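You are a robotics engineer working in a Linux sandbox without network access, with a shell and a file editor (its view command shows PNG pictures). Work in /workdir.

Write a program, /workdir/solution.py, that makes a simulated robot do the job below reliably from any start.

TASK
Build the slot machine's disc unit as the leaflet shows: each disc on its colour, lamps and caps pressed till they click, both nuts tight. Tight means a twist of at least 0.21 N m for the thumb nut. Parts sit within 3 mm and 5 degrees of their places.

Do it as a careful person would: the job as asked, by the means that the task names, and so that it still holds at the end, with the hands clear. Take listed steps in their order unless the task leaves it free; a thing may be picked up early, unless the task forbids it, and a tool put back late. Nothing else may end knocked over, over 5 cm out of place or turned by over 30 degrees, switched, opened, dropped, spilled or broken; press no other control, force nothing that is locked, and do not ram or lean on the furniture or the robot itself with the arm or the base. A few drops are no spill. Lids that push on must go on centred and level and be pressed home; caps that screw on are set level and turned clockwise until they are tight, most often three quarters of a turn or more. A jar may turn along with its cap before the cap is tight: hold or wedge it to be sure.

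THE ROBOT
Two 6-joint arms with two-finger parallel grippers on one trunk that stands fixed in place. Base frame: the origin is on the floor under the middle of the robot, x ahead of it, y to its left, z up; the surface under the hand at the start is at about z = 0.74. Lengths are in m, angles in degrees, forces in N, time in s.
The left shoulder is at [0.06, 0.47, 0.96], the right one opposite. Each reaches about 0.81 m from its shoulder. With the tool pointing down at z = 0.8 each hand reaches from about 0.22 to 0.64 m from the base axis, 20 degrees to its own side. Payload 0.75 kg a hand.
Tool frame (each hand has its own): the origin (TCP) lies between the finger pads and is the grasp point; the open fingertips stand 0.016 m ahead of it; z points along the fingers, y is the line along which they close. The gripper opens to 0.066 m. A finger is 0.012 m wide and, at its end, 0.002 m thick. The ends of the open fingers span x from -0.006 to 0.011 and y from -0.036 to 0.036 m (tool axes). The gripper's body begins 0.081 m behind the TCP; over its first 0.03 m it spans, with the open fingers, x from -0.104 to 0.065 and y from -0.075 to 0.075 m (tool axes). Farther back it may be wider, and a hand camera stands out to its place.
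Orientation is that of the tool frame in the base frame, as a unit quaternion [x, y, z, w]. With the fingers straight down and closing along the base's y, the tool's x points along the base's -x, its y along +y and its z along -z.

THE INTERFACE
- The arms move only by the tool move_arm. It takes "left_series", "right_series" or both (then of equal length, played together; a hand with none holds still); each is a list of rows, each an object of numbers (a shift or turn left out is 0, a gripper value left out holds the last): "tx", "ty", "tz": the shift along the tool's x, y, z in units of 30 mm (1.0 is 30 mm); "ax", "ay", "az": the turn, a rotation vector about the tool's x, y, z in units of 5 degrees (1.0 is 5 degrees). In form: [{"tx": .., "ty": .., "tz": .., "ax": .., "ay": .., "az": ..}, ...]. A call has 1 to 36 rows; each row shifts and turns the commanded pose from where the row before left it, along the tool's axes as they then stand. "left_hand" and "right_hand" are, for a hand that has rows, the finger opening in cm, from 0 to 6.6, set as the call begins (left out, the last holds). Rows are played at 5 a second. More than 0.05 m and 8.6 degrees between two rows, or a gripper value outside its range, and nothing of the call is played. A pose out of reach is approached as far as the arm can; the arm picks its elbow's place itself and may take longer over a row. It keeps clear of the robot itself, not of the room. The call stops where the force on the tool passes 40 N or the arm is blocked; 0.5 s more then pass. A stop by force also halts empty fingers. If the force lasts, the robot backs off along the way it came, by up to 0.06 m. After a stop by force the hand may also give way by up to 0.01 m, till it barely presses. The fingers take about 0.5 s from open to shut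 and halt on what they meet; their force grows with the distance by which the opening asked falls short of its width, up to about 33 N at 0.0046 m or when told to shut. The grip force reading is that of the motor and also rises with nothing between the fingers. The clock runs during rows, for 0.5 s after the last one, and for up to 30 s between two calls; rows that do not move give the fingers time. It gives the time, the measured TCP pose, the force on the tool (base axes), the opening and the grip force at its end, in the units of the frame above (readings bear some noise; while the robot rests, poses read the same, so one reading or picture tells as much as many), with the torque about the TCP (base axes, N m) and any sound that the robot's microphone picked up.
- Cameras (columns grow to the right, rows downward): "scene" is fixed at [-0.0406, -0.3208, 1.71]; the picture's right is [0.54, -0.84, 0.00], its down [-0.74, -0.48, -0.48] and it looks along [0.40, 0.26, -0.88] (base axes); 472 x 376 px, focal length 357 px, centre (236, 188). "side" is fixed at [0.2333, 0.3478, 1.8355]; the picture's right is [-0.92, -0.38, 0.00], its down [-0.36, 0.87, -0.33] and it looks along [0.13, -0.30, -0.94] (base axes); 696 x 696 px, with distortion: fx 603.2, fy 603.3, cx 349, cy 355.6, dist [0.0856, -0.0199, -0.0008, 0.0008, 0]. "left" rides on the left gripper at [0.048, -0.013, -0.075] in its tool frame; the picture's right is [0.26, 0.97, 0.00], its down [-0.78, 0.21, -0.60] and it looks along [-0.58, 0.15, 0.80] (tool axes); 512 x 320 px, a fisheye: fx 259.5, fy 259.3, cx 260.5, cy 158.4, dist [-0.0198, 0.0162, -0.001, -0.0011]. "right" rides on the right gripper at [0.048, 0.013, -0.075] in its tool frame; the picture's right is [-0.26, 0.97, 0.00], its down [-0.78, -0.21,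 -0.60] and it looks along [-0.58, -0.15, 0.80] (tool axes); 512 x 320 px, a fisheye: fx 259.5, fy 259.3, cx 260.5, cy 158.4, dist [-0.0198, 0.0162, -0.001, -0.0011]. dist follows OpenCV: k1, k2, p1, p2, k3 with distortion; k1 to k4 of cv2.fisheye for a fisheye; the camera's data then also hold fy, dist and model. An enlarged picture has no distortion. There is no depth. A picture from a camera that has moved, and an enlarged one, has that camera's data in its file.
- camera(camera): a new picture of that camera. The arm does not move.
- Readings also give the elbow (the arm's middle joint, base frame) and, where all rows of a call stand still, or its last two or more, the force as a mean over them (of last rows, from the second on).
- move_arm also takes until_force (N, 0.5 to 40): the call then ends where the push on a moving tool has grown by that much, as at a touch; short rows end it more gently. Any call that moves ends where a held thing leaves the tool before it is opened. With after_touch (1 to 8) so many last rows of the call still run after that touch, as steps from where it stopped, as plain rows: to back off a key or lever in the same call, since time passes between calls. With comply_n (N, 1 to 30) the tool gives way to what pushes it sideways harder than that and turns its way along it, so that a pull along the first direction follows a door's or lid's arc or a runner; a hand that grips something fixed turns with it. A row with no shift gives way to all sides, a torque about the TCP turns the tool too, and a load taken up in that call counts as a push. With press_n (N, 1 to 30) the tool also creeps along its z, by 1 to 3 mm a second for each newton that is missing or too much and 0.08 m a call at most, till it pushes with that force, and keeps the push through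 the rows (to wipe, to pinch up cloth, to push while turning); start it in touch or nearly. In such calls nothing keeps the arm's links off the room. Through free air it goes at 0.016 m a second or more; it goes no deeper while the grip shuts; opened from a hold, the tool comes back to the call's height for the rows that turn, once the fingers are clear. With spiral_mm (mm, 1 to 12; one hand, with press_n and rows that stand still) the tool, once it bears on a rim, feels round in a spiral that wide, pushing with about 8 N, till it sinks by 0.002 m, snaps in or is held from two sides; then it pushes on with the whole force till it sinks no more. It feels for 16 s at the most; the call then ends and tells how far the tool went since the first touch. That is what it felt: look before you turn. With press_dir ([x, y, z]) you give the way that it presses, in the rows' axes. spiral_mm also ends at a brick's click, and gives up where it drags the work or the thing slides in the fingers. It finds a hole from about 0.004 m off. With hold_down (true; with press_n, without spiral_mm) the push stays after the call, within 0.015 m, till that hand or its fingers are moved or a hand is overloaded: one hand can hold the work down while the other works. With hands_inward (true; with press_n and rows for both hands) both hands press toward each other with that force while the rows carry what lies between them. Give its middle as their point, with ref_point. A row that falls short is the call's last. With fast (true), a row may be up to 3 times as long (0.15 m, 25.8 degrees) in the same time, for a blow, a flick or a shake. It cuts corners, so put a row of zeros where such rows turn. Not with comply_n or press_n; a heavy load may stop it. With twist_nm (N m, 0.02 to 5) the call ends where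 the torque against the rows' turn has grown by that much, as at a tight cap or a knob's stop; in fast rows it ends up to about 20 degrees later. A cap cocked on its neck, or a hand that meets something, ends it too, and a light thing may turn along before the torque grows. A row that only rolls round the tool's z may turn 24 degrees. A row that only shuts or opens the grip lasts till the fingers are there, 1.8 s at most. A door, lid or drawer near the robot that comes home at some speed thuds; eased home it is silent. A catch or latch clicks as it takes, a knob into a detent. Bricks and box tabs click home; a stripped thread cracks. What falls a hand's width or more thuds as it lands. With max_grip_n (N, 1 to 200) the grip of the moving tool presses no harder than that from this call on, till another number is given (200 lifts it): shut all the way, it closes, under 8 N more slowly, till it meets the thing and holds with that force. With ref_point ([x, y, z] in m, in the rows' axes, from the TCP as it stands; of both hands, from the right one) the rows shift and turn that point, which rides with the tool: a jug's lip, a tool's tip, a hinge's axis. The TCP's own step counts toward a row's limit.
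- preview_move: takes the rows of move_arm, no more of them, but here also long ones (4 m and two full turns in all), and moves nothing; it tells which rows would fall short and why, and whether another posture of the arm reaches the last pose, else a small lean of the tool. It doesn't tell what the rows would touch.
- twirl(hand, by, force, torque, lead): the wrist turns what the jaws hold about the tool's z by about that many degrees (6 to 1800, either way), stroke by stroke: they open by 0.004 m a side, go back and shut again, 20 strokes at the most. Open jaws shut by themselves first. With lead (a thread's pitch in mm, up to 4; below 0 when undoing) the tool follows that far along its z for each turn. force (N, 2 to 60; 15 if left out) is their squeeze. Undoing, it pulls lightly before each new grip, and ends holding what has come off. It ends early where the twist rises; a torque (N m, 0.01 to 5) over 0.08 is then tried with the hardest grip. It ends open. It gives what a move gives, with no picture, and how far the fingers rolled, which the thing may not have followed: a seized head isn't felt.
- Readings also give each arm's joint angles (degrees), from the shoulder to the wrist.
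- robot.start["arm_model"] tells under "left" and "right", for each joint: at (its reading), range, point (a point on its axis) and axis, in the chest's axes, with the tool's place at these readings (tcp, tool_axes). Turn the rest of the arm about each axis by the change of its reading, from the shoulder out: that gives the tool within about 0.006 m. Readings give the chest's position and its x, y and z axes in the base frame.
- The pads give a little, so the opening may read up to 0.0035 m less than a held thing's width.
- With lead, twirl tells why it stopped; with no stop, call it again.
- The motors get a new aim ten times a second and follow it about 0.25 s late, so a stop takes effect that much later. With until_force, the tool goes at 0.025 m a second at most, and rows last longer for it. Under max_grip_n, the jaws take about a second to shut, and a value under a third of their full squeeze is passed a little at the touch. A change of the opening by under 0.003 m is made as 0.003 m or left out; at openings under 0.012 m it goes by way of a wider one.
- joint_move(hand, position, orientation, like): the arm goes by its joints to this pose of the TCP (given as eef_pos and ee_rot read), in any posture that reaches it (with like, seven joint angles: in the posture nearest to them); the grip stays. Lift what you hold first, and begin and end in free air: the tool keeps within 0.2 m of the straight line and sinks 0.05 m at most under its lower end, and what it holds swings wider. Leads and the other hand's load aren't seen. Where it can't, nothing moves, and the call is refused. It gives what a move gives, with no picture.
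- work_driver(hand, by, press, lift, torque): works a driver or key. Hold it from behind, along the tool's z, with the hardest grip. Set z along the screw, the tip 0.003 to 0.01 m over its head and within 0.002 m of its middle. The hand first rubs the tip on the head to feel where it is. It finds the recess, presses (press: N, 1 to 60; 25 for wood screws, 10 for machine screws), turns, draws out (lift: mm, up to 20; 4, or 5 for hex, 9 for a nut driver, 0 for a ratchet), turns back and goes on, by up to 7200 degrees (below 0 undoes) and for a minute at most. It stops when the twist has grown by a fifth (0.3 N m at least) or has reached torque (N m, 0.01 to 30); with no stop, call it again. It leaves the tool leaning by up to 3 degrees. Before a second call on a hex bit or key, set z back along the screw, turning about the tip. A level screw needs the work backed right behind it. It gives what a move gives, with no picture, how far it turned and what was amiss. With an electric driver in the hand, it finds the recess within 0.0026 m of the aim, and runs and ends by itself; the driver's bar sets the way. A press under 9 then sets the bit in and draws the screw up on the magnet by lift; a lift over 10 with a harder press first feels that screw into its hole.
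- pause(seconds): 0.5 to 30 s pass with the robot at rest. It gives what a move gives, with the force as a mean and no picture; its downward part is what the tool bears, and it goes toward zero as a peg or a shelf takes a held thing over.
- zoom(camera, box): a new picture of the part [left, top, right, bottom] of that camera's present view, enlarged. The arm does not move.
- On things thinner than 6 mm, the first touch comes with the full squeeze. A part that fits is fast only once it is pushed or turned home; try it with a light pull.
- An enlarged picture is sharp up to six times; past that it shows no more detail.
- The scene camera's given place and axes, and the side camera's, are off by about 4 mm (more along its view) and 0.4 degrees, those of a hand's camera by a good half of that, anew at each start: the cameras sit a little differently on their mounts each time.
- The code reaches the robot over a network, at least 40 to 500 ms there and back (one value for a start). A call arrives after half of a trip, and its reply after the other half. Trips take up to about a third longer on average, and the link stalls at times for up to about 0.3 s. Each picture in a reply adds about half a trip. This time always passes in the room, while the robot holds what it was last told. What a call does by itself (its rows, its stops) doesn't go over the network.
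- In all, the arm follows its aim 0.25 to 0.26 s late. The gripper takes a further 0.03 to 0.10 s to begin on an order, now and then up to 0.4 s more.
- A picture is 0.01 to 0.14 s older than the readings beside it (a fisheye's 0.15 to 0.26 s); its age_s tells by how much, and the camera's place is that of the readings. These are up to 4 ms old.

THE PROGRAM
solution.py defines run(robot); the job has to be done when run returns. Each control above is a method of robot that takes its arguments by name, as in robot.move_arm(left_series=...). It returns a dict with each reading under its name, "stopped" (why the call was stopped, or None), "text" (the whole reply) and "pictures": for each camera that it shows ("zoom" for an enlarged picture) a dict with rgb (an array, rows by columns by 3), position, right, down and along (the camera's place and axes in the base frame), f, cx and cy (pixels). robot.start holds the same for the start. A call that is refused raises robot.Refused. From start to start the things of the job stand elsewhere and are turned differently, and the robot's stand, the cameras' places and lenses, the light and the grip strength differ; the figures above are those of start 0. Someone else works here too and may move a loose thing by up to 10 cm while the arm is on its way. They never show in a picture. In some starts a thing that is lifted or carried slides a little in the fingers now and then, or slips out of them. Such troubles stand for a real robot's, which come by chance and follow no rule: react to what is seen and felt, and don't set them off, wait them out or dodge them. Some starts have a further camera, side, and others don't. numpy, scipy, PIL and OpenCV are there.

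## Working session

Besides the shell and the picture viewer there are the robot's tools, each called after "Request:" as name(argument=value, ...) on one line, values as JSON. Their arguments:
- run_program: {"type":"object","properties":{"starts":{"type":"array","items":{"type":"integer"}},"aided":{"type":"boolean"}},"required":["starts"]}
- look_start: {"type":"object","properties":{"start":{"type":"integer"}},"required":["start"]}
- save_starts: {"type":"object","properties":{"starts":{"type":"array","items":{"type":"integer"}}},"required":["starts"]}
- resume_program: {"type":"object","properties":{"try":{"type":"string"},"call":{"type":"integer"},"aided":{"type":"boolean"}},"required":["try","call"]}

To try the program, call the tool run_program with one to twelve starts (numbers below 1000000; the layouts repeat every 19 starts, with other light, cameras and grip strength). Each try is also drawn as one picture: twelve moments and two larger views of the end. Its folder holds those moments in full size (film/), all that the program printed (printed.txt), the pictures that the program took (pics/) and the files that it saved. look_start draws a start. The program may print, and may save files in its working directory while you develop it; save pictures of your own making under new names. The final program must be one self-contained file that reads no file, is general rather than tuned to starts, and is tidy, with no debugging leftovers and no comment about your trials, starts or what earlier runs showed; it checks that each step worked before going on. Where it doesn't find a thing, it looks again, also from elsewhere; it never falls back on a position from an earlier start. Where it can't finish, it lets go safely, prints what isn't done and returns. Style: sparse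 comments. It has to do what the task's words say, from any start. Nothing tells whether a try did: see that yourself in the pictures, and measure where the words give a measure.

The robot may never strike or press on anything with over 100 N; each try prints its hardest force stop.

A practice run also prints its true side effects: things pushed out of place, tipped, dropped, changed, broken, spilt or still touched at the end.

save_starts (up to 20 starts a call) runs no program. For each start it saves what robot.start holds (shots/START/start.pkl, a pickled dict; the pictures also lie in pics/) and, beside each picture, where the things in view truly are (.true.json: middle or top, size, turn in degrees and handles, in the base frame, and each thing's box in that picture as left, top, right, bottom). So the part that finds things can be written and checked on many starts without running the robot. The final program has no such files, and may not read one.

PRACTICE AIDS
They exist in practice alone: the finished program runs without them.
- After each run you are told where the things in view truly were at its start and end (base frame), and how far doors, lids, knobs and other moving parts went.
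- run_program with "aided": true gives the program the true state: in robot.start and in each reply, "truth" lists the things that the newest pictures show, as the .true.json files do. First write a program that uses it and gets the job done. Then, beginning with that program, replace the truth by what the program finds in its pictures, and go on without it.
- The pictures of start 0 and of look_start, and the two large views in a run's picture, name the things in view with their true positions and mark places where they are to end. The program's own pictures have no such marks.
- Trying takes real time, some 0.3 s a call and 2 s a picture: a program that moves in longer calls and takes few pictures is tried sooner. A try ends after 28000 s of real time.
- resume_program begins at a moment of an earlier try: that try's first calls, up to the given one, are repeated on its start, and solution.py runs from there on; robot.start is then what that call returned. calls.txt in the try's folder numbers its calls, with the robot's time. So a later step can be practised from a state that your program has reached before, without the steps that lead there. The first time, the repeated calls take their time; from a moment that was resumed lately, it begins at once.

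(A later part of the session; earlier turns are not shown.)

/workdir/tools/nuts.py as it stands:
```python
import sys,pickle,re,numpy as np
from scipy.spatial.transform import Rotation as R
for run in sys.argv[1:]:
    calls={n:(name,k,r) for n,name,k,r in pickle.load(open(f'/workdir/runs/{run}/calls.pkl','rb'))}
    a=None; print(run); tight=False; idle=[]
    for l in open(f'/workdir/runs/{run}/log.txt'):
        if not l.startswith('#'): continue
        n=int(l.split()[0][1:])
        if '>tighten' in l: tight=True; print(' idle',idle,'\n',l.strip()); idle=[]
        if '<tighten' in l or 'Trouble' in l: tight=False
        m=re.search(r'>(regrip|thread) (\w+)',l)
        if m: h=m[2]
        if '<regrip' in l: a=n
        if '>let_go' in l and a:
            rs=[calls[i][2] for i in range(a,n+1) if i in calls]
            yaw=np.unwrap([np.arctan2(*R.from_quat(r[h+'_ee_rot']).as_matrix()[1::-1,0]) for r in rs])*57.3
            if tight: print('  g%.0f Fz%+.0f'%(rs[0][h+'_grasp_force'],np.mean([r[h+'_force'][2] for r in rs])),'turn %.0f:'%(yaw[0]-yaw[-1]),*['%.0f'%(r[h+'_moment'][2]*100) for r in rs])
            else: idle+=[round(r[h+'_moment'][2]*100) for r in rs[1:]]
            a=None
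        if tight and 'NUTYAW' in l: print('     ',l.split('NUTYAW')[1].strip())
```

View /tmp/v.png

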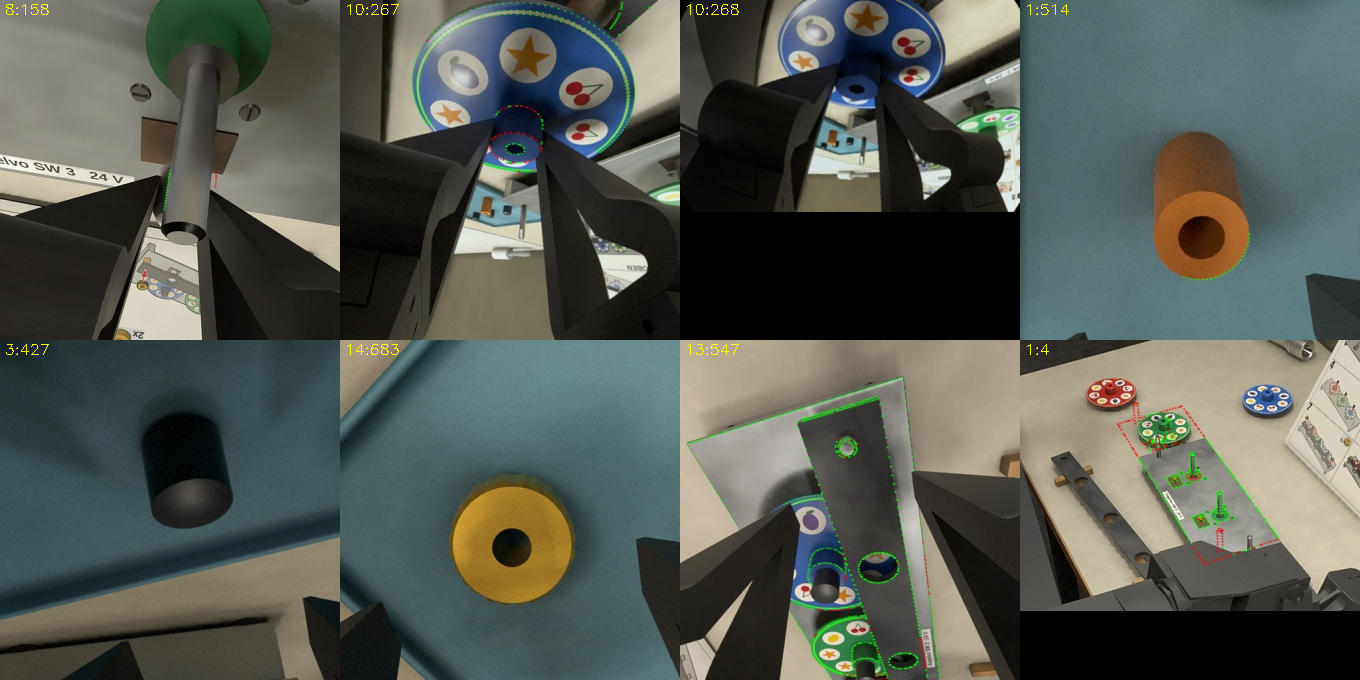

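```bash
cd /workdir && python3 tools/nuts.py 024_start{0,1,2,3,5,12,13,14,15,18} | sed 's/the nut at//; s/, /,/g' | cut -c1-170; for d in runs/024_*; do awk '/>calibrate/{c=1} /<calibrate/{c=0} c&&/fit chassis/{printf "%s ",$5} /<survey/{print ""}' $d/log.txt; done | tr '\n' '|'
```

```text
024_start0
 idle [7,9,11,10,11,15,9,13,9,11,11,11] 
 #741 t1068   >tighten right  -185  0 1.05
  g32 Fz+0 turn 117: 1 9 9 11 14 9 15 11 10 13 10 11 9 11 10 9 13 10 7 17 11 6 10 13 14 10 13 10 15 16 11 11 9 9 9 12 11 9 11 7
  g31 Fz-0 turn 62: 2 9 8 8 11 13 11 12 12 13 14 10 11 13 10 15 19 19 32 35 43 50
 idle [9,11,8,10,14,10,14,7,9,9,12,11] 
 #950 t1414   >tighten left  +185  0 1.05
  g32 Fz+0 turn 116: 1 10 12 10 12 10 8 10 11 9 6 11 9 10 11 10 11 13 10 8 13 8 9 10 7 9 12 9 13 10 7 12 12 11 11 10 13 11 9 10
  g31 Fz+1 turn 71: -4 10 13 10 15 14 15 8 11 6 13 11 9 9 11 12 12 13 10 15 18 26 32 39 46
024_start1
 idle [5,10,14,4,14,13,14,9,17,16,15,11,12,13] 
 #814 t1149   >tighten left  -185  0 1.05
  g21 Fz+0 turn 41: -3 17 13 15 14 13 17 16 23 23 31 38 37 37 38
  g21 Fz+0 turn 17: -3 40 38 35 29 24 27
  g21 Fz+0 turn 17: 3 30 26 21 20 19 17
  g22 Fz+0 turn 26: -2 22 16 15 27 31 36 30 28 26
 idle [11,10,10,13,9,13,9,15,11,5,8,9,13,9] 
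 #1017 t1480   >tighten right  +185  0 1.05
  g21 Fz-0 turn 53: 0 7 7 5 12 7 10 16 17 20 18 20 12 22 26 31 38 43 42
024_start2
 idle [5,12,6,10,11,7,6,12,9,3,5,13,4,-11,1] 
 #702 t989   >tighten left  -185  0 1.05
  g23 Fz-0 turn 19: -6 24 12 5 18 29 39 46
 idle [3,16,10,9,8,14,13,12,14,6,14,12,16,18] 
 #834 t1239   >tighten right  +185  0 1.05
  g23 Fz-0 turn 41: 3 20 17 23 25 26 16 13 17 29 29 34 38 36 27
  g23 Fz+0 turn 17: 10 35 32 27 18 21 16
  g24 Fz-0 turn 17: 3 31 28 22 18 20 24
  g22 Fz-0 turn 23: 3 19 15 25 33 41 34 32 32
024_start3
 idle [11,8,9,9,12,6,10,7,12,7,8,12,6,5] 
 #769 t1007   >tighten left  -185  0 1.05
  g24 Fz-0 turn 65: -4 9 6 15 15 13 10 9 11 11 8 16 12 16 8 14 18 25 29 33 32 38 42
  g23 Fz+0 turn 18: 5 28 28 23 30 16 11
  g22 Fz+0 turn 29: 2 18 16 15 15 25 35 32 32 30 27
  g23 Fz+0 turn 14: 4 10 17 29 41 43
 idle [10,8,13,6,6,7,10,6,10,11,11,14,11,32] 
 #973 t1328   >tighten right  +185  0 1.05
  g23 Fz+0 turn 17: 1 29 24 25 14 18 21
  g22 Fz+0 turn 26: 1 16 18 12 27 38 39 30 33 26
  g22 Fz+0 turn 11: 1 22 27 45 42
024_start5
 idle [12,14,11,15,13,11,14,7,10,10,14,14,9,-2] 
 #640 t1070   >tighten left  -185  0 1.05
  g30 Fz+0 turn 23: 6 19 13 8 25 35 39 43 46
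 idle [16,5,10,12,13,12,11,8,11,7,9,10,10,9] 
 #770 t1340   >tighten right  +185  0 1.05
  g32 Fz+0 turn 77: -3 6 7 9 13 11 8 10 10 13 12 12 13 13 9 17 18 17 22 9 22 26 33 43 34 42 51
024_start12
 idle [11,6,11,8,11,8,11,13,9,2,9,7,11,3,-4] 
 #653 t924   >tighten left  -185  0 1.05
  g23 Fz+0 turn 26: 4 23 19 12 20 28 30 37 40 47
 idle [8,10,12,15,6,10,5,15,15,12,10,15,5,-33,-2] 
 #788 t1197   >tighten right  +185  0 1.05
  g23 Fz+0 turn 20: -1 9 25 36 42 36 30 26
  g23 Fz+0 turn 17: -7 29 43 36 30 25 26
  g23 Fz-0 turn 17: 1 28 31 25 26 16 12
  g23 Fz+0 turn 32: 6 22 18 13 8 17 29 45 33 30 29 26
024_start13
 idle [14,10,10,11,8,10,15,14,3,11,11,9,15,28] 
 #742 t1041   >tighten left  -185  0 1.05
  g31 Fz-0 turn 17: -2 14 12 20 34 43 51
 idle [8,11,16,9,7,12,10,13,12,9,7,9,12,11] 
 #903 t1317   >tighten right  +185  0 1.05
  g31 Fz-0 turn 20: -6 13 13 25 30 36 42 45
024_start14
 idle [11,8,19,15,14,10,4,10,13,11,5,1,6,-17,-4] 
 #824 t1054   >tighten left  -185  0 1.05
  g27 Fz-0 turn 17: 1 33 38 39 30 32 25
  g27 Fz+0 turn 17: 0 35 31 25 24 30 31
  g27 Fz-0 turn 13: 5 20 20 26 42 42
 idle [15,9,2,11,11,10,5,10,13,9,7,8,8,18] 
 #1006 t1355   >tighten right  +185  0 1.05
  g27 Fz+0 turn 14: 1 24 33 35 47 41
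024_start15
 idle [11,8,12,9,6,13,3,13,6,5,13,9,9,29] 
 #671 t913   >tighten left  -185  0 1.05
  g30 Fz-0 turn 14: -2 17 21 33 39 44
 idle [8,15,15,19,11,14,10,18,11,18,9,16,5,-27,2] 
 #805 t1166   >tighten right  +185  0 1.05
  g29 Fz+0 turn 14: -2 41 37 33 28 29
  g30 Fz-0 turn 17: -4 30 27 27 21 19 25
  g30 Fz+0 turn 17: 12 26 15 27 38 48 46
024_start18
 idle [12,15,10,14,8,8,10,18,10,14,10,12,10,29] 
 #784 t972   >tighten left  -185  0 1.05
  g23 Fz+0 turn 18: 3 30 29 25 18 15 13
  g24 Fz+0 turn 26: -5 21 21 14 20 36 41 27 33 28
  g24 Fz-0 turn 20: -2 15 31 44 42 37 32 30
  g24 Fz+0 turn 14: 3 41 39 37 35 27
 idle [10,9,14,11,11,17,17,13,12,17,10,16,14,15,-9,3] 
 #996 t1297   >tighten right  +185  0 1.05
  g25 Fz+0 turn 17: -6 27 38 41 37 36 29
  g24 Fz+0 turn 17: 4 41 36 35 30 25 22
  g24 Fz-0 turn 35: -1 28 23 21 16 11 21 34 37 29 32 27 26
  g24 Fz+0 turn 27: 7 22 17 16 29 35 37 32 29 27
0.90 0.96 0.88 0.94 |0.39 0.49 0.64 0.26 0.68 0.97 0.95 0.95 0.96 |0.95 0.94 0.95 0.96 |0.94 0.93 0.95 0.96 |0.95 0.93 0.97 0.98 |0.97 0.96 0.97 0.97 |0.98 0.95 0.98 0.97 |0.96 0.96 0.96 0.96 |0.93 0.95 0.98 0.96 |0.95 0.95 0.96 0.95 |0.96 0.96 0.96 0.96 |0.89 0.98 0.93 0.95 |
```

```bash
cd /workdir && wc -l src/*.py && cat src/1_geom.py src/2_vision.py
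```

```text
  113 src/1_geom.py
  288 src/2_vision.py
  185 src/3_world.py
  262 src/4_arm.py
  123 src/5_find.py
   71 src/6_plan.py
  566 src/7_job.py
  111 src/dev.py
   93 src/fit0.py
   37 src/kin0.py
   32 src/vis0.py
 1881 total
"""Builds the slot machine's disc unit: lamps, discs, hub caps, spacers, window bar, thumb nuts.

Outlines of the parts are fitted to the pictures. One Kalman filter takes these fits and
estimates the places of the parts together with the errors of the arms and cameras.
"""
from contextlib import suppress
from functools import cached_property
from itertools import chain, permutations, product
from types import SimpleNamespace

import cv2
import numpy as np
from numpy.linalg import inv, norm
from scipy.ndimage import maximum_filter1d
from scipy.spatial import ConvexHull
from scipy.spatial.transform import Rotation

MM, DEG = 1e-3, np.pi / 180
UP = np.array([0., 0., 1.])


class Failed(Exception):
    pass


# ---------------------------------------------------------------- geometry

def ry(a):
    c, s = np.cos(a), np.sin(a)
    return np.array([[c, 0, s], [0, 1, 0], [-s, 0, c]])


def rz(a):
    c, s = np.cos(a), np.sin(a)
    return np.array([[c, -s, 0], [s, c, 0], [0, 0, 1]])


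def pose(R=None, p=(0, 0, 0)):
    T = np.eye(4)
    T[:3, 3] = p
    if R is not None:
        T[:3, :3] = R
    return T


def turn(v):
    return cv2.Rodrigues(np.array(v, float))[0]


def rotvec(R):
    return Rotation.from_matrix(R).as_rotvec()


def move(x):
    return pose(turn(x[3:6]), x[:3])


def twist(T):
    return np.r_[T[:3, 3], rotvec(T[:3, :3])]


def apply(T, points):
    return np.asarray(points) @ T[:3, :3].T + T[:3, 3]


def raised(T, by):
    return pose(p=UP * by) @ T


def blend(A, B, share):
    return A @ move(twist(inv(A) @ B) * share)


def unit(v):
    return v / (norm(v, axis=-1, keepdims=True) + 1e-12)


def wrap(a):
    return (a + np.pi) % (2 * np.pi) - np.pi


def heading(v):
    return np.arctan2(v[1], v[0])


def lean(T):
    return np.arccos(np.clip(T[2, 2], -1, 1))


def swing(a, b):
    """The least rotation that takes direction a to direction b."""
    axis = np.cross(a, b)
    return turn(unit(axis) * np.arctan2(norm(axis), a @ b))


def adjoint(T):
    R = T[:3, :3]
    return np.block([[R, np.cross(T[:3, 3], R.T).T], [np.zeros((3, 3)), R]])


def ring(radius, z, n=24):
    a = np.linspace(0, 2 * np.pi, n, endpoint=False)
    return np.c_[radius * np.cos(a), radius * np.sin(a), z + 0 * a]


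def sigmas(mm, deg):
    return np.r_[np.ones(3) * mm * MM, np.ones(3) * deg * DEG]


def spread(mm, deg):
    return np.diag(sigmas(mm, deg) ** 2)


# ---------------------------------------------------------------- shapes (mm)

class Shape:
    """Edges and solids of a thing. An edge's tone is +1 where it is brighter outside."""

    def __init__(self):
        self.curves, self.rods, self.boxes = [], [], []

    @staticmethod
    def _segment(a, b, tone=0):
        a, b = np.array(a, float), np.array(b, float)
        n = int(np.clip(norm(b - a), 8, 90))
        t = (np.arange(n)[:, None] + .5) / n
        return (a + t * (b - a)) * MM, np.tile(unit(b - a), (n, 1)), tone

    def line(self, a, b, tone=0):
        self.curves.append(self._segment(a, b, tone))
        return self

    def circle(self, x, y, z, r, tone=0):
        a = np.linspace(0, 2 * np.pi, int(np.clip(r * 8, 12, 160)), endpoint=False)
        c, s = np.cos(a), np.sin(a)
        self.curves.append((np.c_[x + r * c, y + r * s, z + 0 * a] * MM, np.c_[-s, c, 0 * a], tone))
        return self

    def rect(self, x, y, z, a, b):
        corners = [(x - a, y - b, z), (x + a, y - b, z), (x + a, y + b, z), (x - a, y + b, z)]
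        for i in range(4):
            self.line(corners[i - 1], corners[i])
        return self

    def rod(self, x, y, r, z0, z1, outlined=True):
        self.rods.append((x, y, r, z0, z1, outlined))
        return self

    def peg(self, x, y, z0, top, chamfer):
        self.rod(x, y, 3.97, z0, top - chamfer).circle(x, y, top - chamfer, 3.97)
        return self.circle(x, y, top, 3.97 - chamfer)

    def box(self, low, high):
        self.boxes.append((np.array(low), np.array(high)))
        return self

    def edges(self, eye):
        curves = list(self.curves)
        for x, y, r, z0, z1, outlined in self.rods:
            d = eye[:2] / MM - (x, y)
            if outlined and norm(d) > 1.3 * r:
                for sign in (1, -1):
                    a = heading(d) + sign * np.arccos(r / norm(d))
                    p = (x + r * np.cos(a), y + r * np.sin(a))
                    curves.append(self._segment((*p, z0), (*p, z1)))
        points, tangents, tones = zip(*curves)
        group = np.repeat(np.arange(len(curves)), [len(p) for p in points])
        return np.vstack(points), np.vstack(tangents), np.array(tones)[group], group

    def hides(self, eye, points, grow=-.08):
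        P = points / MM
        D = eye / MM - P
        D[np.abs(D) < 1e-9] = 1e-9
        hidden = np.zeros(len(P), bool)
        a = (D[:, :2] ** 2).sum(1)
        for x, y, r, z0, z1, _ in self.rods:
            o = P[:, :2] - (x, y)
            b = (o * D[:, :2]).sum(1)
            h = b * b - a * ((o * o).sum(1) - (r + grow) ** 2)
            root = np.sqrt(np.maximum(h, 0))
            t0, t1 = np.sort([(z0 - grow - P[:, 2]) / D[:, 2], (z1 + grow - P[:, 2]) / D[:, 2]], 0)
            hidden |= (np.maximum((-b - root) / a, t0).clip(0) < np.minimum((root - b) / a, t1).clip(max=1))
        for low, high in self.boxes:
            t0, t1 = np.sort([(low - grow - P) / D, (high + grow - P) / D], 0)
            hidden |= t0.max(1).clip(0) < t1.min(1).clip(max=1)
        return hidden

    def distance(self, points):
        """How near the points come to the solids, or to the room under them."""
        P = points / MM
        gaps = [(norm(P[:, :2] - (x, y), axis=1) - r, P[:, 2] - top) for x, y, r, _, top, _ in self.rods]
        gaps += [(norm((P - P.clip(low, high))[:, :2], axis=1), P[:, 2] - high[2]) for low, high in self.boxes]
        return norm(np.maximum(gaps, 0), axis=1).min() * MM


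TABLE_Z, TRAY_Z, REST_Z, PLATE_Z = .74, .744, .754, .772
AXLE_X, AXLE_Y, PIN_Y, STUD_X = (-110, 0, 110), 2.65, -31.35, 185
AXLE_TOP, PIN_TOP, STUD_TOP, COLLAR_TOP, PAD_TOP = 50.3, 9.8, 46.6, 10.55, 1.2


def chassis_shape():
    shape = Shape().rect(0, 0, 0, 199.6, 64.9).box((-199, -64, -8), (199, 64, -1))
    for x in AXLE_X:
        shape.circle(x, AXLE_Y, .74, 14.54).circle(x, AXLE_Y, COLLAR_TOP, 7.93)
        shape.rod(x, AXLE_Y, 7.93, 0, COLLAR_TOP).peg(x, AXLE_Y, COLLAR_TOP, AXLE_TOP, 1.2)
        shape.rect(x, PIN_Y, PAD_TOP, 15.15, 10.11).peg(x, PIN_Y, PAD_TOP, PIN_TOP, 1.2)
        for dx, dy in product((-15.51, 15.51), repeat=2):
            shape.circle(x + dx, AXLE_Y + dy, .8, 2.96)
    for x in (-STUD_X, STUD_X):
        shape.peg(x, PIN_Y, 0, STUD_TOP, 1)
    return shape


def disc_shape():
    shape = Shape().circle(0, 0, 14.7, 47.28, 1).circle(0, 0, 14.7, 48.2, -1).circle(0, 0, 14.7, 50)
    shape.rod(0, 0, 50, 10, 14.7, False).rod(0, 0, 12.02, 14.7, 30).circle(0, 0, 14.7, 12.02)
    return shape.circle(0, 0, 30, 12.02).circle(0, 0, 30, 4.28)


def bar_shape():
    shape = Shape().rect(0, 0, 6, 200, 17.97).rect(0, 0, 0, 200, 17.97)
    for x, r in ((-STUD_X, 4.77), (-110, 12.4), (0, 12.4), (110, 12.4), (STUD_X, 4.77)):
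        shape.circle(x, 0, 6, r)
    return shape.box((-200, -17.97, 0), (200, 17.97, 6))


def tube_shape(r, wall, top_r, top):
    return Shape().circle(0, 0, 0, r).rod(0, 0, r, 0, wall).circle(0, 0, top, top_r)


def finger_shape(opening):
    shape = Shape()
    for sign in (1, -1):
        def at(x, y, z):
            return x, sign * (opening / MM / 2 + y), z
        shape.line(at(12.25, 11.6, -4), at(8.25, 2.8, 16), sign)
        shape.line(at(8.25, -.1, 16), at(-1.35, -.1, 16), sign)
        shape.line(at(-1.35, -.1, 16), at(-8.6, 1.9, -4), sign)
    return shape


FINGER_SOLIDS = [ConvexHull(np.array(corners) * MM).equations for corners in (
    [(8.3, 0, 16), (-1.4, 0, 16), (8.3, 2.8, 16), (-1.4, 2.8, 16), (12.3, 11.6, -4),
     (24.4, 13, -40), (29, 5.5, -42), (-22, 5.7, -42), (-17, 13, -40)],
    [(27, 5, -41), (32, 4.5, -49), (32, 23, -47), (26, 29, -59), (30, 5, -70), (25, 35, -75),
     (-22, 5.7, -42), (-30, 7, -70), (-20, 30, -60)])]


class Kind:
    """rim: height of its widest outline; hold: of the grip; size: the length that tells its distance."""

    def __init__(self, name, shape, count=0, ground=TRAY_Z, **mm):
        self.name, self.shape, self.count, self.ground = name, shape, count, ground
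        vars(self).update({key: value * MM for key, value in mm.items()})


CHASSIS = Kind('chassis', chassis_shape(), 1, PLATE_Z, radius=210, height=50, rim=0, size=60)
BAR = Kind('bar', bar_shape(), 1, REST_Z, radius=200, height=6, rim=6, size=15, width=36, hold=3)
DISC = Kind('disc', disc_shape(), 3, TABLE_Z, radius=50, height=30, rim=14.7, size=30, width=24, hold=23.5)
LAMP = Kind('lamp', tube_shape(7.5, 14.3, 6, 16.7), 3, radius=7.5, height=18, rim=14, size=7, width=15, hold=11)
CAP = Kind('cap', tube_shape(8.47, 14.05, 8.47, 14.05), 3, radius=8.5, height=16, rim=14, size=7, width=17, hold=9.5)
SPACER = Kind('spacer', tube_shape(8.98, 28.05, 8.98, 28.05).circle(0, 0, 28.05, 4.4), 2,
              radius=9, height=28, rim=28, size=9, width=18, hold=19)
NUT = Kind('nut', Shape().circle(0, 0, 14.6, 13.1).circle(0, 0, 14.6, 4.33).rod(0, 0, 13, 0, 14.6, False), 2,
           radius=13.5, height=15, rim=14.6, size=10, width=28, hold=9)
REST = Kind('rest', Shape().box((-151, -10, -14), (151, 10, -6)).box((-151, -35, -14), (-139, 35, -1))
            .box((139, -35, -14), (151, 35, -1)), radius=155)
STAND_X = .18
STAND = Shape().box((-500, -600, 790), (STAND_X / MM, 600, 833))
for base_y in (-470, 470):
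    STAND.rod(60, base_y, 100, 833, 850).rod(60, base_y, 70, 850, 1000)


# ---------------------------------------------------------------- pictures

class View:
    def __init__(self, camera, picture):
        self.camera, self.rgb = camera, picture['rgb']
        self.f = np.array([picture['f'], picture.get('fy', picture['f'])])
        self.centre = np.array([picture['cx'], picture['cy']]) - .5
        self.model, self.dist = picture.get('model'), picture.get('dist')
        axes = np.column_stack([picture['right'], picture['down'], picture['along']])
        self.read = pose(turn(rotvec(axes)), picture['position'])
        self.image = cv2.GaussianBlur(self.rgb.astype(np.float32), (0, 0), .7)
        self.size = np.array(self.rgb.shape[1::-1])

    @cached_property
    def grain(self):
        return grain(self.image)

    def pose(self):
        return self.camera.eye(self.read)

    def project(self, P):
        if self.model == 'fisheye':
            r = np.hypot(P[..., 0], P[..., 1]) + 1e-12
            t = np.arctan2(r, P[..., 2])
            xy = P[..., :2] * (t * np.polyval([*self.dist[::-1], 1], t * t) / r)[..., None]
        else:
            xy = P[..., :2] / np.maximum(P[..., 2:], 1e-3)
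            if self.dist is not None:
                q = (xy ** 2).sum(-1, keepdims=True).clip(max=1.5)
                xy = xy * (1 + q * (self.dist[0] + q * self.dist[1]))
        return xy * self.f + self.centre

    def pixels(self, points):
        return self.project(apply(inv(self.pose()), points))

    def inside(self, uv, margin=3):
        return ((uv > margin) & (uv < self.size - 1 - margin)).all(-1)

    def sample(self, uv, how=cv2.INTER_LINEAR):
        uv = uv.astype(np.float32)
        return cv2.remap(self.image, uv[..., 0], uv[..., 1], how, borderMode=cv2.BORDER_REPLICATE)


def visible_edges(view, shape, M, blocked):
    eye = inv(M)[:3, 3]
    P, D, tone, group = shape.edges(eye)
    seen = apply(M, P)
    uv = view.project(seen)
    i = np.flatnonzero((seen[:, 2] > .01) & view.inside(uv))
    i = i[np.unique(np.c_[group[i], uv[i] // 4] @ (1e6, 1e3, 1), return_index=True)[1]]
    i = i[~shape.hides(eye, P[i])]
    if blocked and len(i):
        i = i[~blocked(seen[i])]
    along = unit(view.project(apply(M, P[i] + D[i] * 1e-4)) - uv[i])
    return P[i], uv[i], np.c_[-along[:, 1], along[:, 0]], tone[i], group[i]


def nearest_edges(view, uv, normal, tone, reach):
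    """Offset along each normal to the most likely edge, and how clear that edge is."""
    t = np.arange(-reach - 1, reach + 1.01, .5)
    across = uv[:, None] + t[:, None] * normal[:, None]
    along = np.c_[-normal[:, 1], normal[:, 0]][:, None]
    profile = sum(view.sample(across + k * along, cv2.INTER_CUBIC) for k in (-1.5, 0, 1.5)) / 3
    change = profile[:, 2:] - profile[:, :-2]
    grey = change.mean(2)
    slope = np.sqrt(grey ** 2 + 2 * change.var(2))
    mid = slope[:, 1:-1]
    strength = mid / (1 + .012 * profile[:, 2:-2].mean(2))
    peak = (mid > slope[:, :-2]) & (mid >= slope[:, 2:]) & (strength > 1)
    peak &= grey[:, 1:-1] * tone[:, None] >= 0
    score = peak * np.sqrt(np.abs(strength)) * np.exp(-1.5 * (t[2:-2] / reach) ** 2)
    k, row = score.argmax(1), np.arange(len(uv))
    a, b, c = slope[row, k], slope[row, k + 1], slope[row, k + 2]
    offset = t[k + 2] + .25 * np.clip((a - c) / np.minimum(a - 2 * b + c, -1e-6), -1, 1)
    return offset, (score[row, k] > 0) * np.minimum(strength[row, k] / 4, 1)


def grain(image):
    """The direction of the edge at each pixel, as cosine and sine of twice its normal's angle."""
    smooth = cv2.GaussianBlur(image, (0, 0), 1.2)
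    gx, gy = (cv2.Sobel(smooth, cv2.CV_32F, *d, scale=1 / 8) for d in ((1, 0), (0, 1)))
    xx, xy, yy = (gx * gx).mean(2), (gx * gy).mean(2), (gy * gy).mean(2)
    total = xx + yy + (1.5 + .015 * smooth.mean(2)) ** 2
    return (xx - yy) / total, 2 * xy / total


def best_shift(view, uv, normal, reach):
    """The shift in the picture that lays the outline best onto edges of its own direction."""
    A, B = (np.pad(g, reach) for g in view.grain)
    n, total = 2 * reach + 1, 0
    for (u, v), (x, y) in zip(np.rint(uv).astype(int), normal.tolist()):
        total = total + A[v:v + n, u:u + n] * (x * x - y * y) + B[v:v + n, u:u + n] * (2 * x * y)
    far = np.linspace(-1, 1, n) ** 2
    v, u = np.unravel_index((total * (1 - .1 * (far[:, None] + far))).argmax(), (n, n))
    return np.array([u, v]) - reach


def fit_outline(view, shape, M0, cov, blocked=None, search=0, start=np.zeros(6)):
    """Fits the pose M0 @ move(x) of a shape in the camera; x has the prior covariance cov."""
    x, prior = start, inv(cov)
    for step, reach in enumerate((12, 8, 6, 4, 3, 2.5) if search else (6, 4, 3, 2.5)):
        P, uv, normal, tone, group = visible_edges(view, shape, M0 @ move(x), blocked)
        if len(P) < 12:
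            return SimpleNamespace(score=0, count=0, total=len(P))
        if search and not step:
            uv = uv + best_shift(view, uv, normal, int(search))
        miss, clear = nearest_edges(view, uv, normal, tone, reach)
        goal = uv + miss[:, None] * normal
        soft = reach / 3.5
        trust = clear / (1 + np.bincount(group, clear)[group] / 15) * min(1, (.7 / soft) ** 2) / .4 ** 2
        for _ in range(4):
            at = view.project(apply(M0 @ move(x), P))
            J = np.column_stack([((view.project(apply(M0 @ move(x + e * 1e-6), P)) - at) * normal).sum(1)
                                 for e in np.eye(6)]) / 1e-6
            weight = trust / (1 + (miss / soft) ** 2) ** 2
            info = J.T @ (J * weight[:, None]) + prior
            miss = ((goal - at) * normal).sum(1)
            dx = np.linalg.solve(info, J.T @ (weight * miss) - prior @ x)
            x, miss = x + dx, miss - J @ dx
    good = (clear > .35) & (np.abs(miss) < 1)
    return SimpleNamespace(x=x, M=M0 @ move(x), cov=inv(info), score=good.mean(), count=good.sum(),
                           total=len(P), surprise=np.sqrt(x @ prior @ x), uv=at, good=good)


def sound(fit, score=.6, count=25):
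    return fit.score >= score and fit.count >= count and fit.surprise < 7
```

```bash
cd /workdir && cat src/3_world.py
```

```text
# ---------------------------------------------------------------- what is where

class World:
    """The robot's latest readings and a Kalman filter over arms, cameras and things."""

    def __init__(self, robot):
        self.robot, self.reading = robot, robot.start
        self.x, self.P = np.zeros(0), np.zeros((0, 0))
        self.things, self.clicks = [], 0

    def do(self, control, **arguments):
        reply = getattr(self.robot, control)(**arguments)
        self.clicks += any(word in str(reply.get('heard')) for word in ('snap', 'click'))
        if 'left_eef_pos' in reply:
            self.reading = reply
        return reply

    def all(self, kind):
        return [thing for thing in self.things if thing.kind is kind]

    def slots(self, sigma):
        first = len(self.x)
        self.x = np.r_[self.x, np.zeros(len(sigma))]
        self.P = np.pad(self.P, (0, len(sigma)))
        self.P[first:, first:] = np.diag(np.square(sigma))
        return list(range(first, len(self.x)))

    def loosen(self, slots, sigma):
        self.P[slots, slots] += np.square(sigma)

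    def sensitivity(self, function, slots):
        """The pose that function gives, and how it changes with the filter's state."""
        T = function()
        H, back = np.zeros((6, len(self.x))), inv(T)
        for i in set(slots):
            self.x[i] += 1e-6
            D = back @ function()
            self.x[i] -= 1e-6
            H[:, i] = D[(0, 1, 2, 2, 0, 1), (3, 3, 3, 1, 2, 0)] / 1e-6
        return T, H

    def room(self, points, but=None):
        middle = points.mean(0)
        return min([STAND.distance(points) - .003] + [
            thing.distance(points) for thing in self.things
            if thing is not but and norm((thing.place() - middle)[:2]) < thing.kind.radius + .15])

    def blocker(self, view, but=None):
        eye = view.pose()
        others = [(t.kind.shape, inv(t.pose()) @ eye) for t in self.things if t is not but]

        def blocked(points):
            hidden = view.camera.hides(points)
            for shape, T in others:
                hidden |= shape.hides(T[:3, 3], apply(T, points), .25)
            return hidden
        return blocked

    def match(self, view, thing, doubt=None, blocked=True):
        """Fits a thing to a picture; doubt is how far it may have moved unseen."""
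        M0, H = self.sensitivity(lambda: inv(view.pose()) @ thing.pose(), view.camera.slots + thing.chain())
        A = adjoint(inv(M0))
        slop = A @ spread(*view.camera.slop) @ A.T * (1 if view.dist is None else 30)
        P = visible_edges(view, thing.kind.shape, M0, None)[0]
        if len(P) < 12:
            return SimpleNamespace(score=0, count=0, total=0)
        sight = P.mean(0) - inv(M0)[:3, 3]
        slop[:3, :3] += np.outer(sight, sight) * (.2 * norm(sight) / view.f[0] / thing.kind.size) ** 2
        doubt = np.zeros(6) if doubt is None else doubt
        S = H @ self.P @ H.T + slop + np.diag(doubt ** 2)
        at = view.project(apply(M0, P))
        J = np.stack([view.project(apply(M0 @ move(e * 1e-6), P)) - at for e in np.eye(6)], -1) / 1e-6
        root = np.linalg.cholesky(S)
        shift = norm(J.mean(0) @ root, 2)
        # A shift is found by search; other large changes of the outline get starts of their own.
        _, size, ways = np.linalg.svd((J - J.mean(0)).reshape(-1, 6) @ root / np.sqrt(len(P)), False)
        starts = [np.zeros(6)] + [sign * root @ way for way in ways[size > 3][:3] for sign in (1.2, -1.2)]
        search = min(3.5 * shift, 110) if shift > 2 else 0
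        hidden = self.blocker(view, thing) if blocked else None
        best = None
        for start in starts:
            fit = fit_outline(view, thing.kind.shape, M0, S, hidden, search, start)
            if best is None or fit.score * fit.count > best.score * best.count:
                best = fit
            if best.score > .85 and best.count > 40:
                break
        vars(best).update(view=view, thing=thing, M0=M0, H=H, S=S, slop=slop, doubt=doubt)
        return best

    def accept(self, fit):
        self.loosen(fit.thing.slots, fit.doubt)
        gain = self.P @ fit.H.T @ inv(fit.S)
        wanted = fit.x - fit.slop @ np.linalg.solve(fit.S, fit.x)
        self.x += gain @ fit.x
        for _ in range(2):
            self.x += gain @ (wanted - twist(inv(fit.view.pose() @ fit.M0) @ fit.thing.pose()))
        self.P -= gain @ (fit.S - fit.cov) @ gain.T
        self.P = (self.P + self.P.T) / 2
        for thing in self.things:
            thing.fold()

    def see(self, view, thing, doubt=None, score=.6, count=25, blocked=True):
        fit = self.match(view, thing, doubt, blocked)
        found = sound(fit, score, count)
        if found:
            self.accept(fit)
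        return found


class Thing:
    """A rigid thing that stands in the room, or rides on a parent: a hand or the chassis."""

    def __init__(self, world, kind, parent=None, colour=None):
        self.world, self.kind, self.T, self.parent, self.colour = world, kind, pose(), parent, colour
        self.slots = world.slots(sigmas(.05, .02))

    def __str__(self):
        return f'{self.colour} {self.kind.name}' if self.colour else self.kind.name

    def local(self):
        return self.T @ move(self.world.x[self.slots])

    def pose(self):
        return self.parent.pose() @ self.local() if self.parent else self.local()

    def place(self):
        return self.pose()[:3, 3]

    def distance(self, points):
        return self.kind.shape.distance(apply(inv(self.pose()), points))

    def chain(self):
        return self.slots + (self.parent.chain() if self.parent else [])

    def fold(self):
        self.T = self.local()
        self.world.x[self.slots] = 0

    def reset(self, T, sigma, parent=None):
        world = self.world
        self.T, self.parent = T, parent
        world.x[self.slots] = world.P[self.slots] = world.P[:, self.slots] = 0
        world.loosen(self.slots, sigma)

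    def attach(self, parent, sigma):
        world = self.world
        T, H = world.sensitivity(lambda: inv(parent.pose()) @ self.pose() if parent else self.pose(),
                                 self.chain() + (parent.chain() if parent else []))
        F = np.eye(len(world.x))
        F[self.slots] = H
        world.P = F @ world.P @ F.T
        self.T, self.parent = T, parent
        world.x[self.slots] = 0
        world.loosen(self.slots, sigma)


class Camera:
    slop = .3, .03

    def __init__(self, world, name, sigma=sigmas((4, 4, 8), .4)):
        self.world, self.name = world, name
        self.slots = world.slots(sigma)
        self.lens = View(self, world.robot.start['pictures'][name])

    def eye(self, read=None):
        return self.lens.read @ move(self.world.x[self.slots])

    def hides(self, points):
        return np.zeros(len(points), bool)

    def picture(self):
        return View(self, self.world.do('camera', camera=self.name)['pictures'][self.name])

    def zoom(self, middle, side):
        side = int(min(side, *self.lens.size))
        left, top = np.clip(np.asarray(middle) - side / 2, 0, self.lens.size - side).astype(int).tolist()
        reply = self.world.do('zoom', camera=self.name, box=[left, top, left + side, top + side])
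        return View(self, reply['pictures']['zoom'])

    def look_at(self, point, radius):
        p = apply(inv(self.eye()), point)
        side = 2 * self.lens.f[0] * np.arctan(radius / norm(p))
        return self.zoom(self.lens.project(p), max(side, self.lens.size.max() / 6))
```

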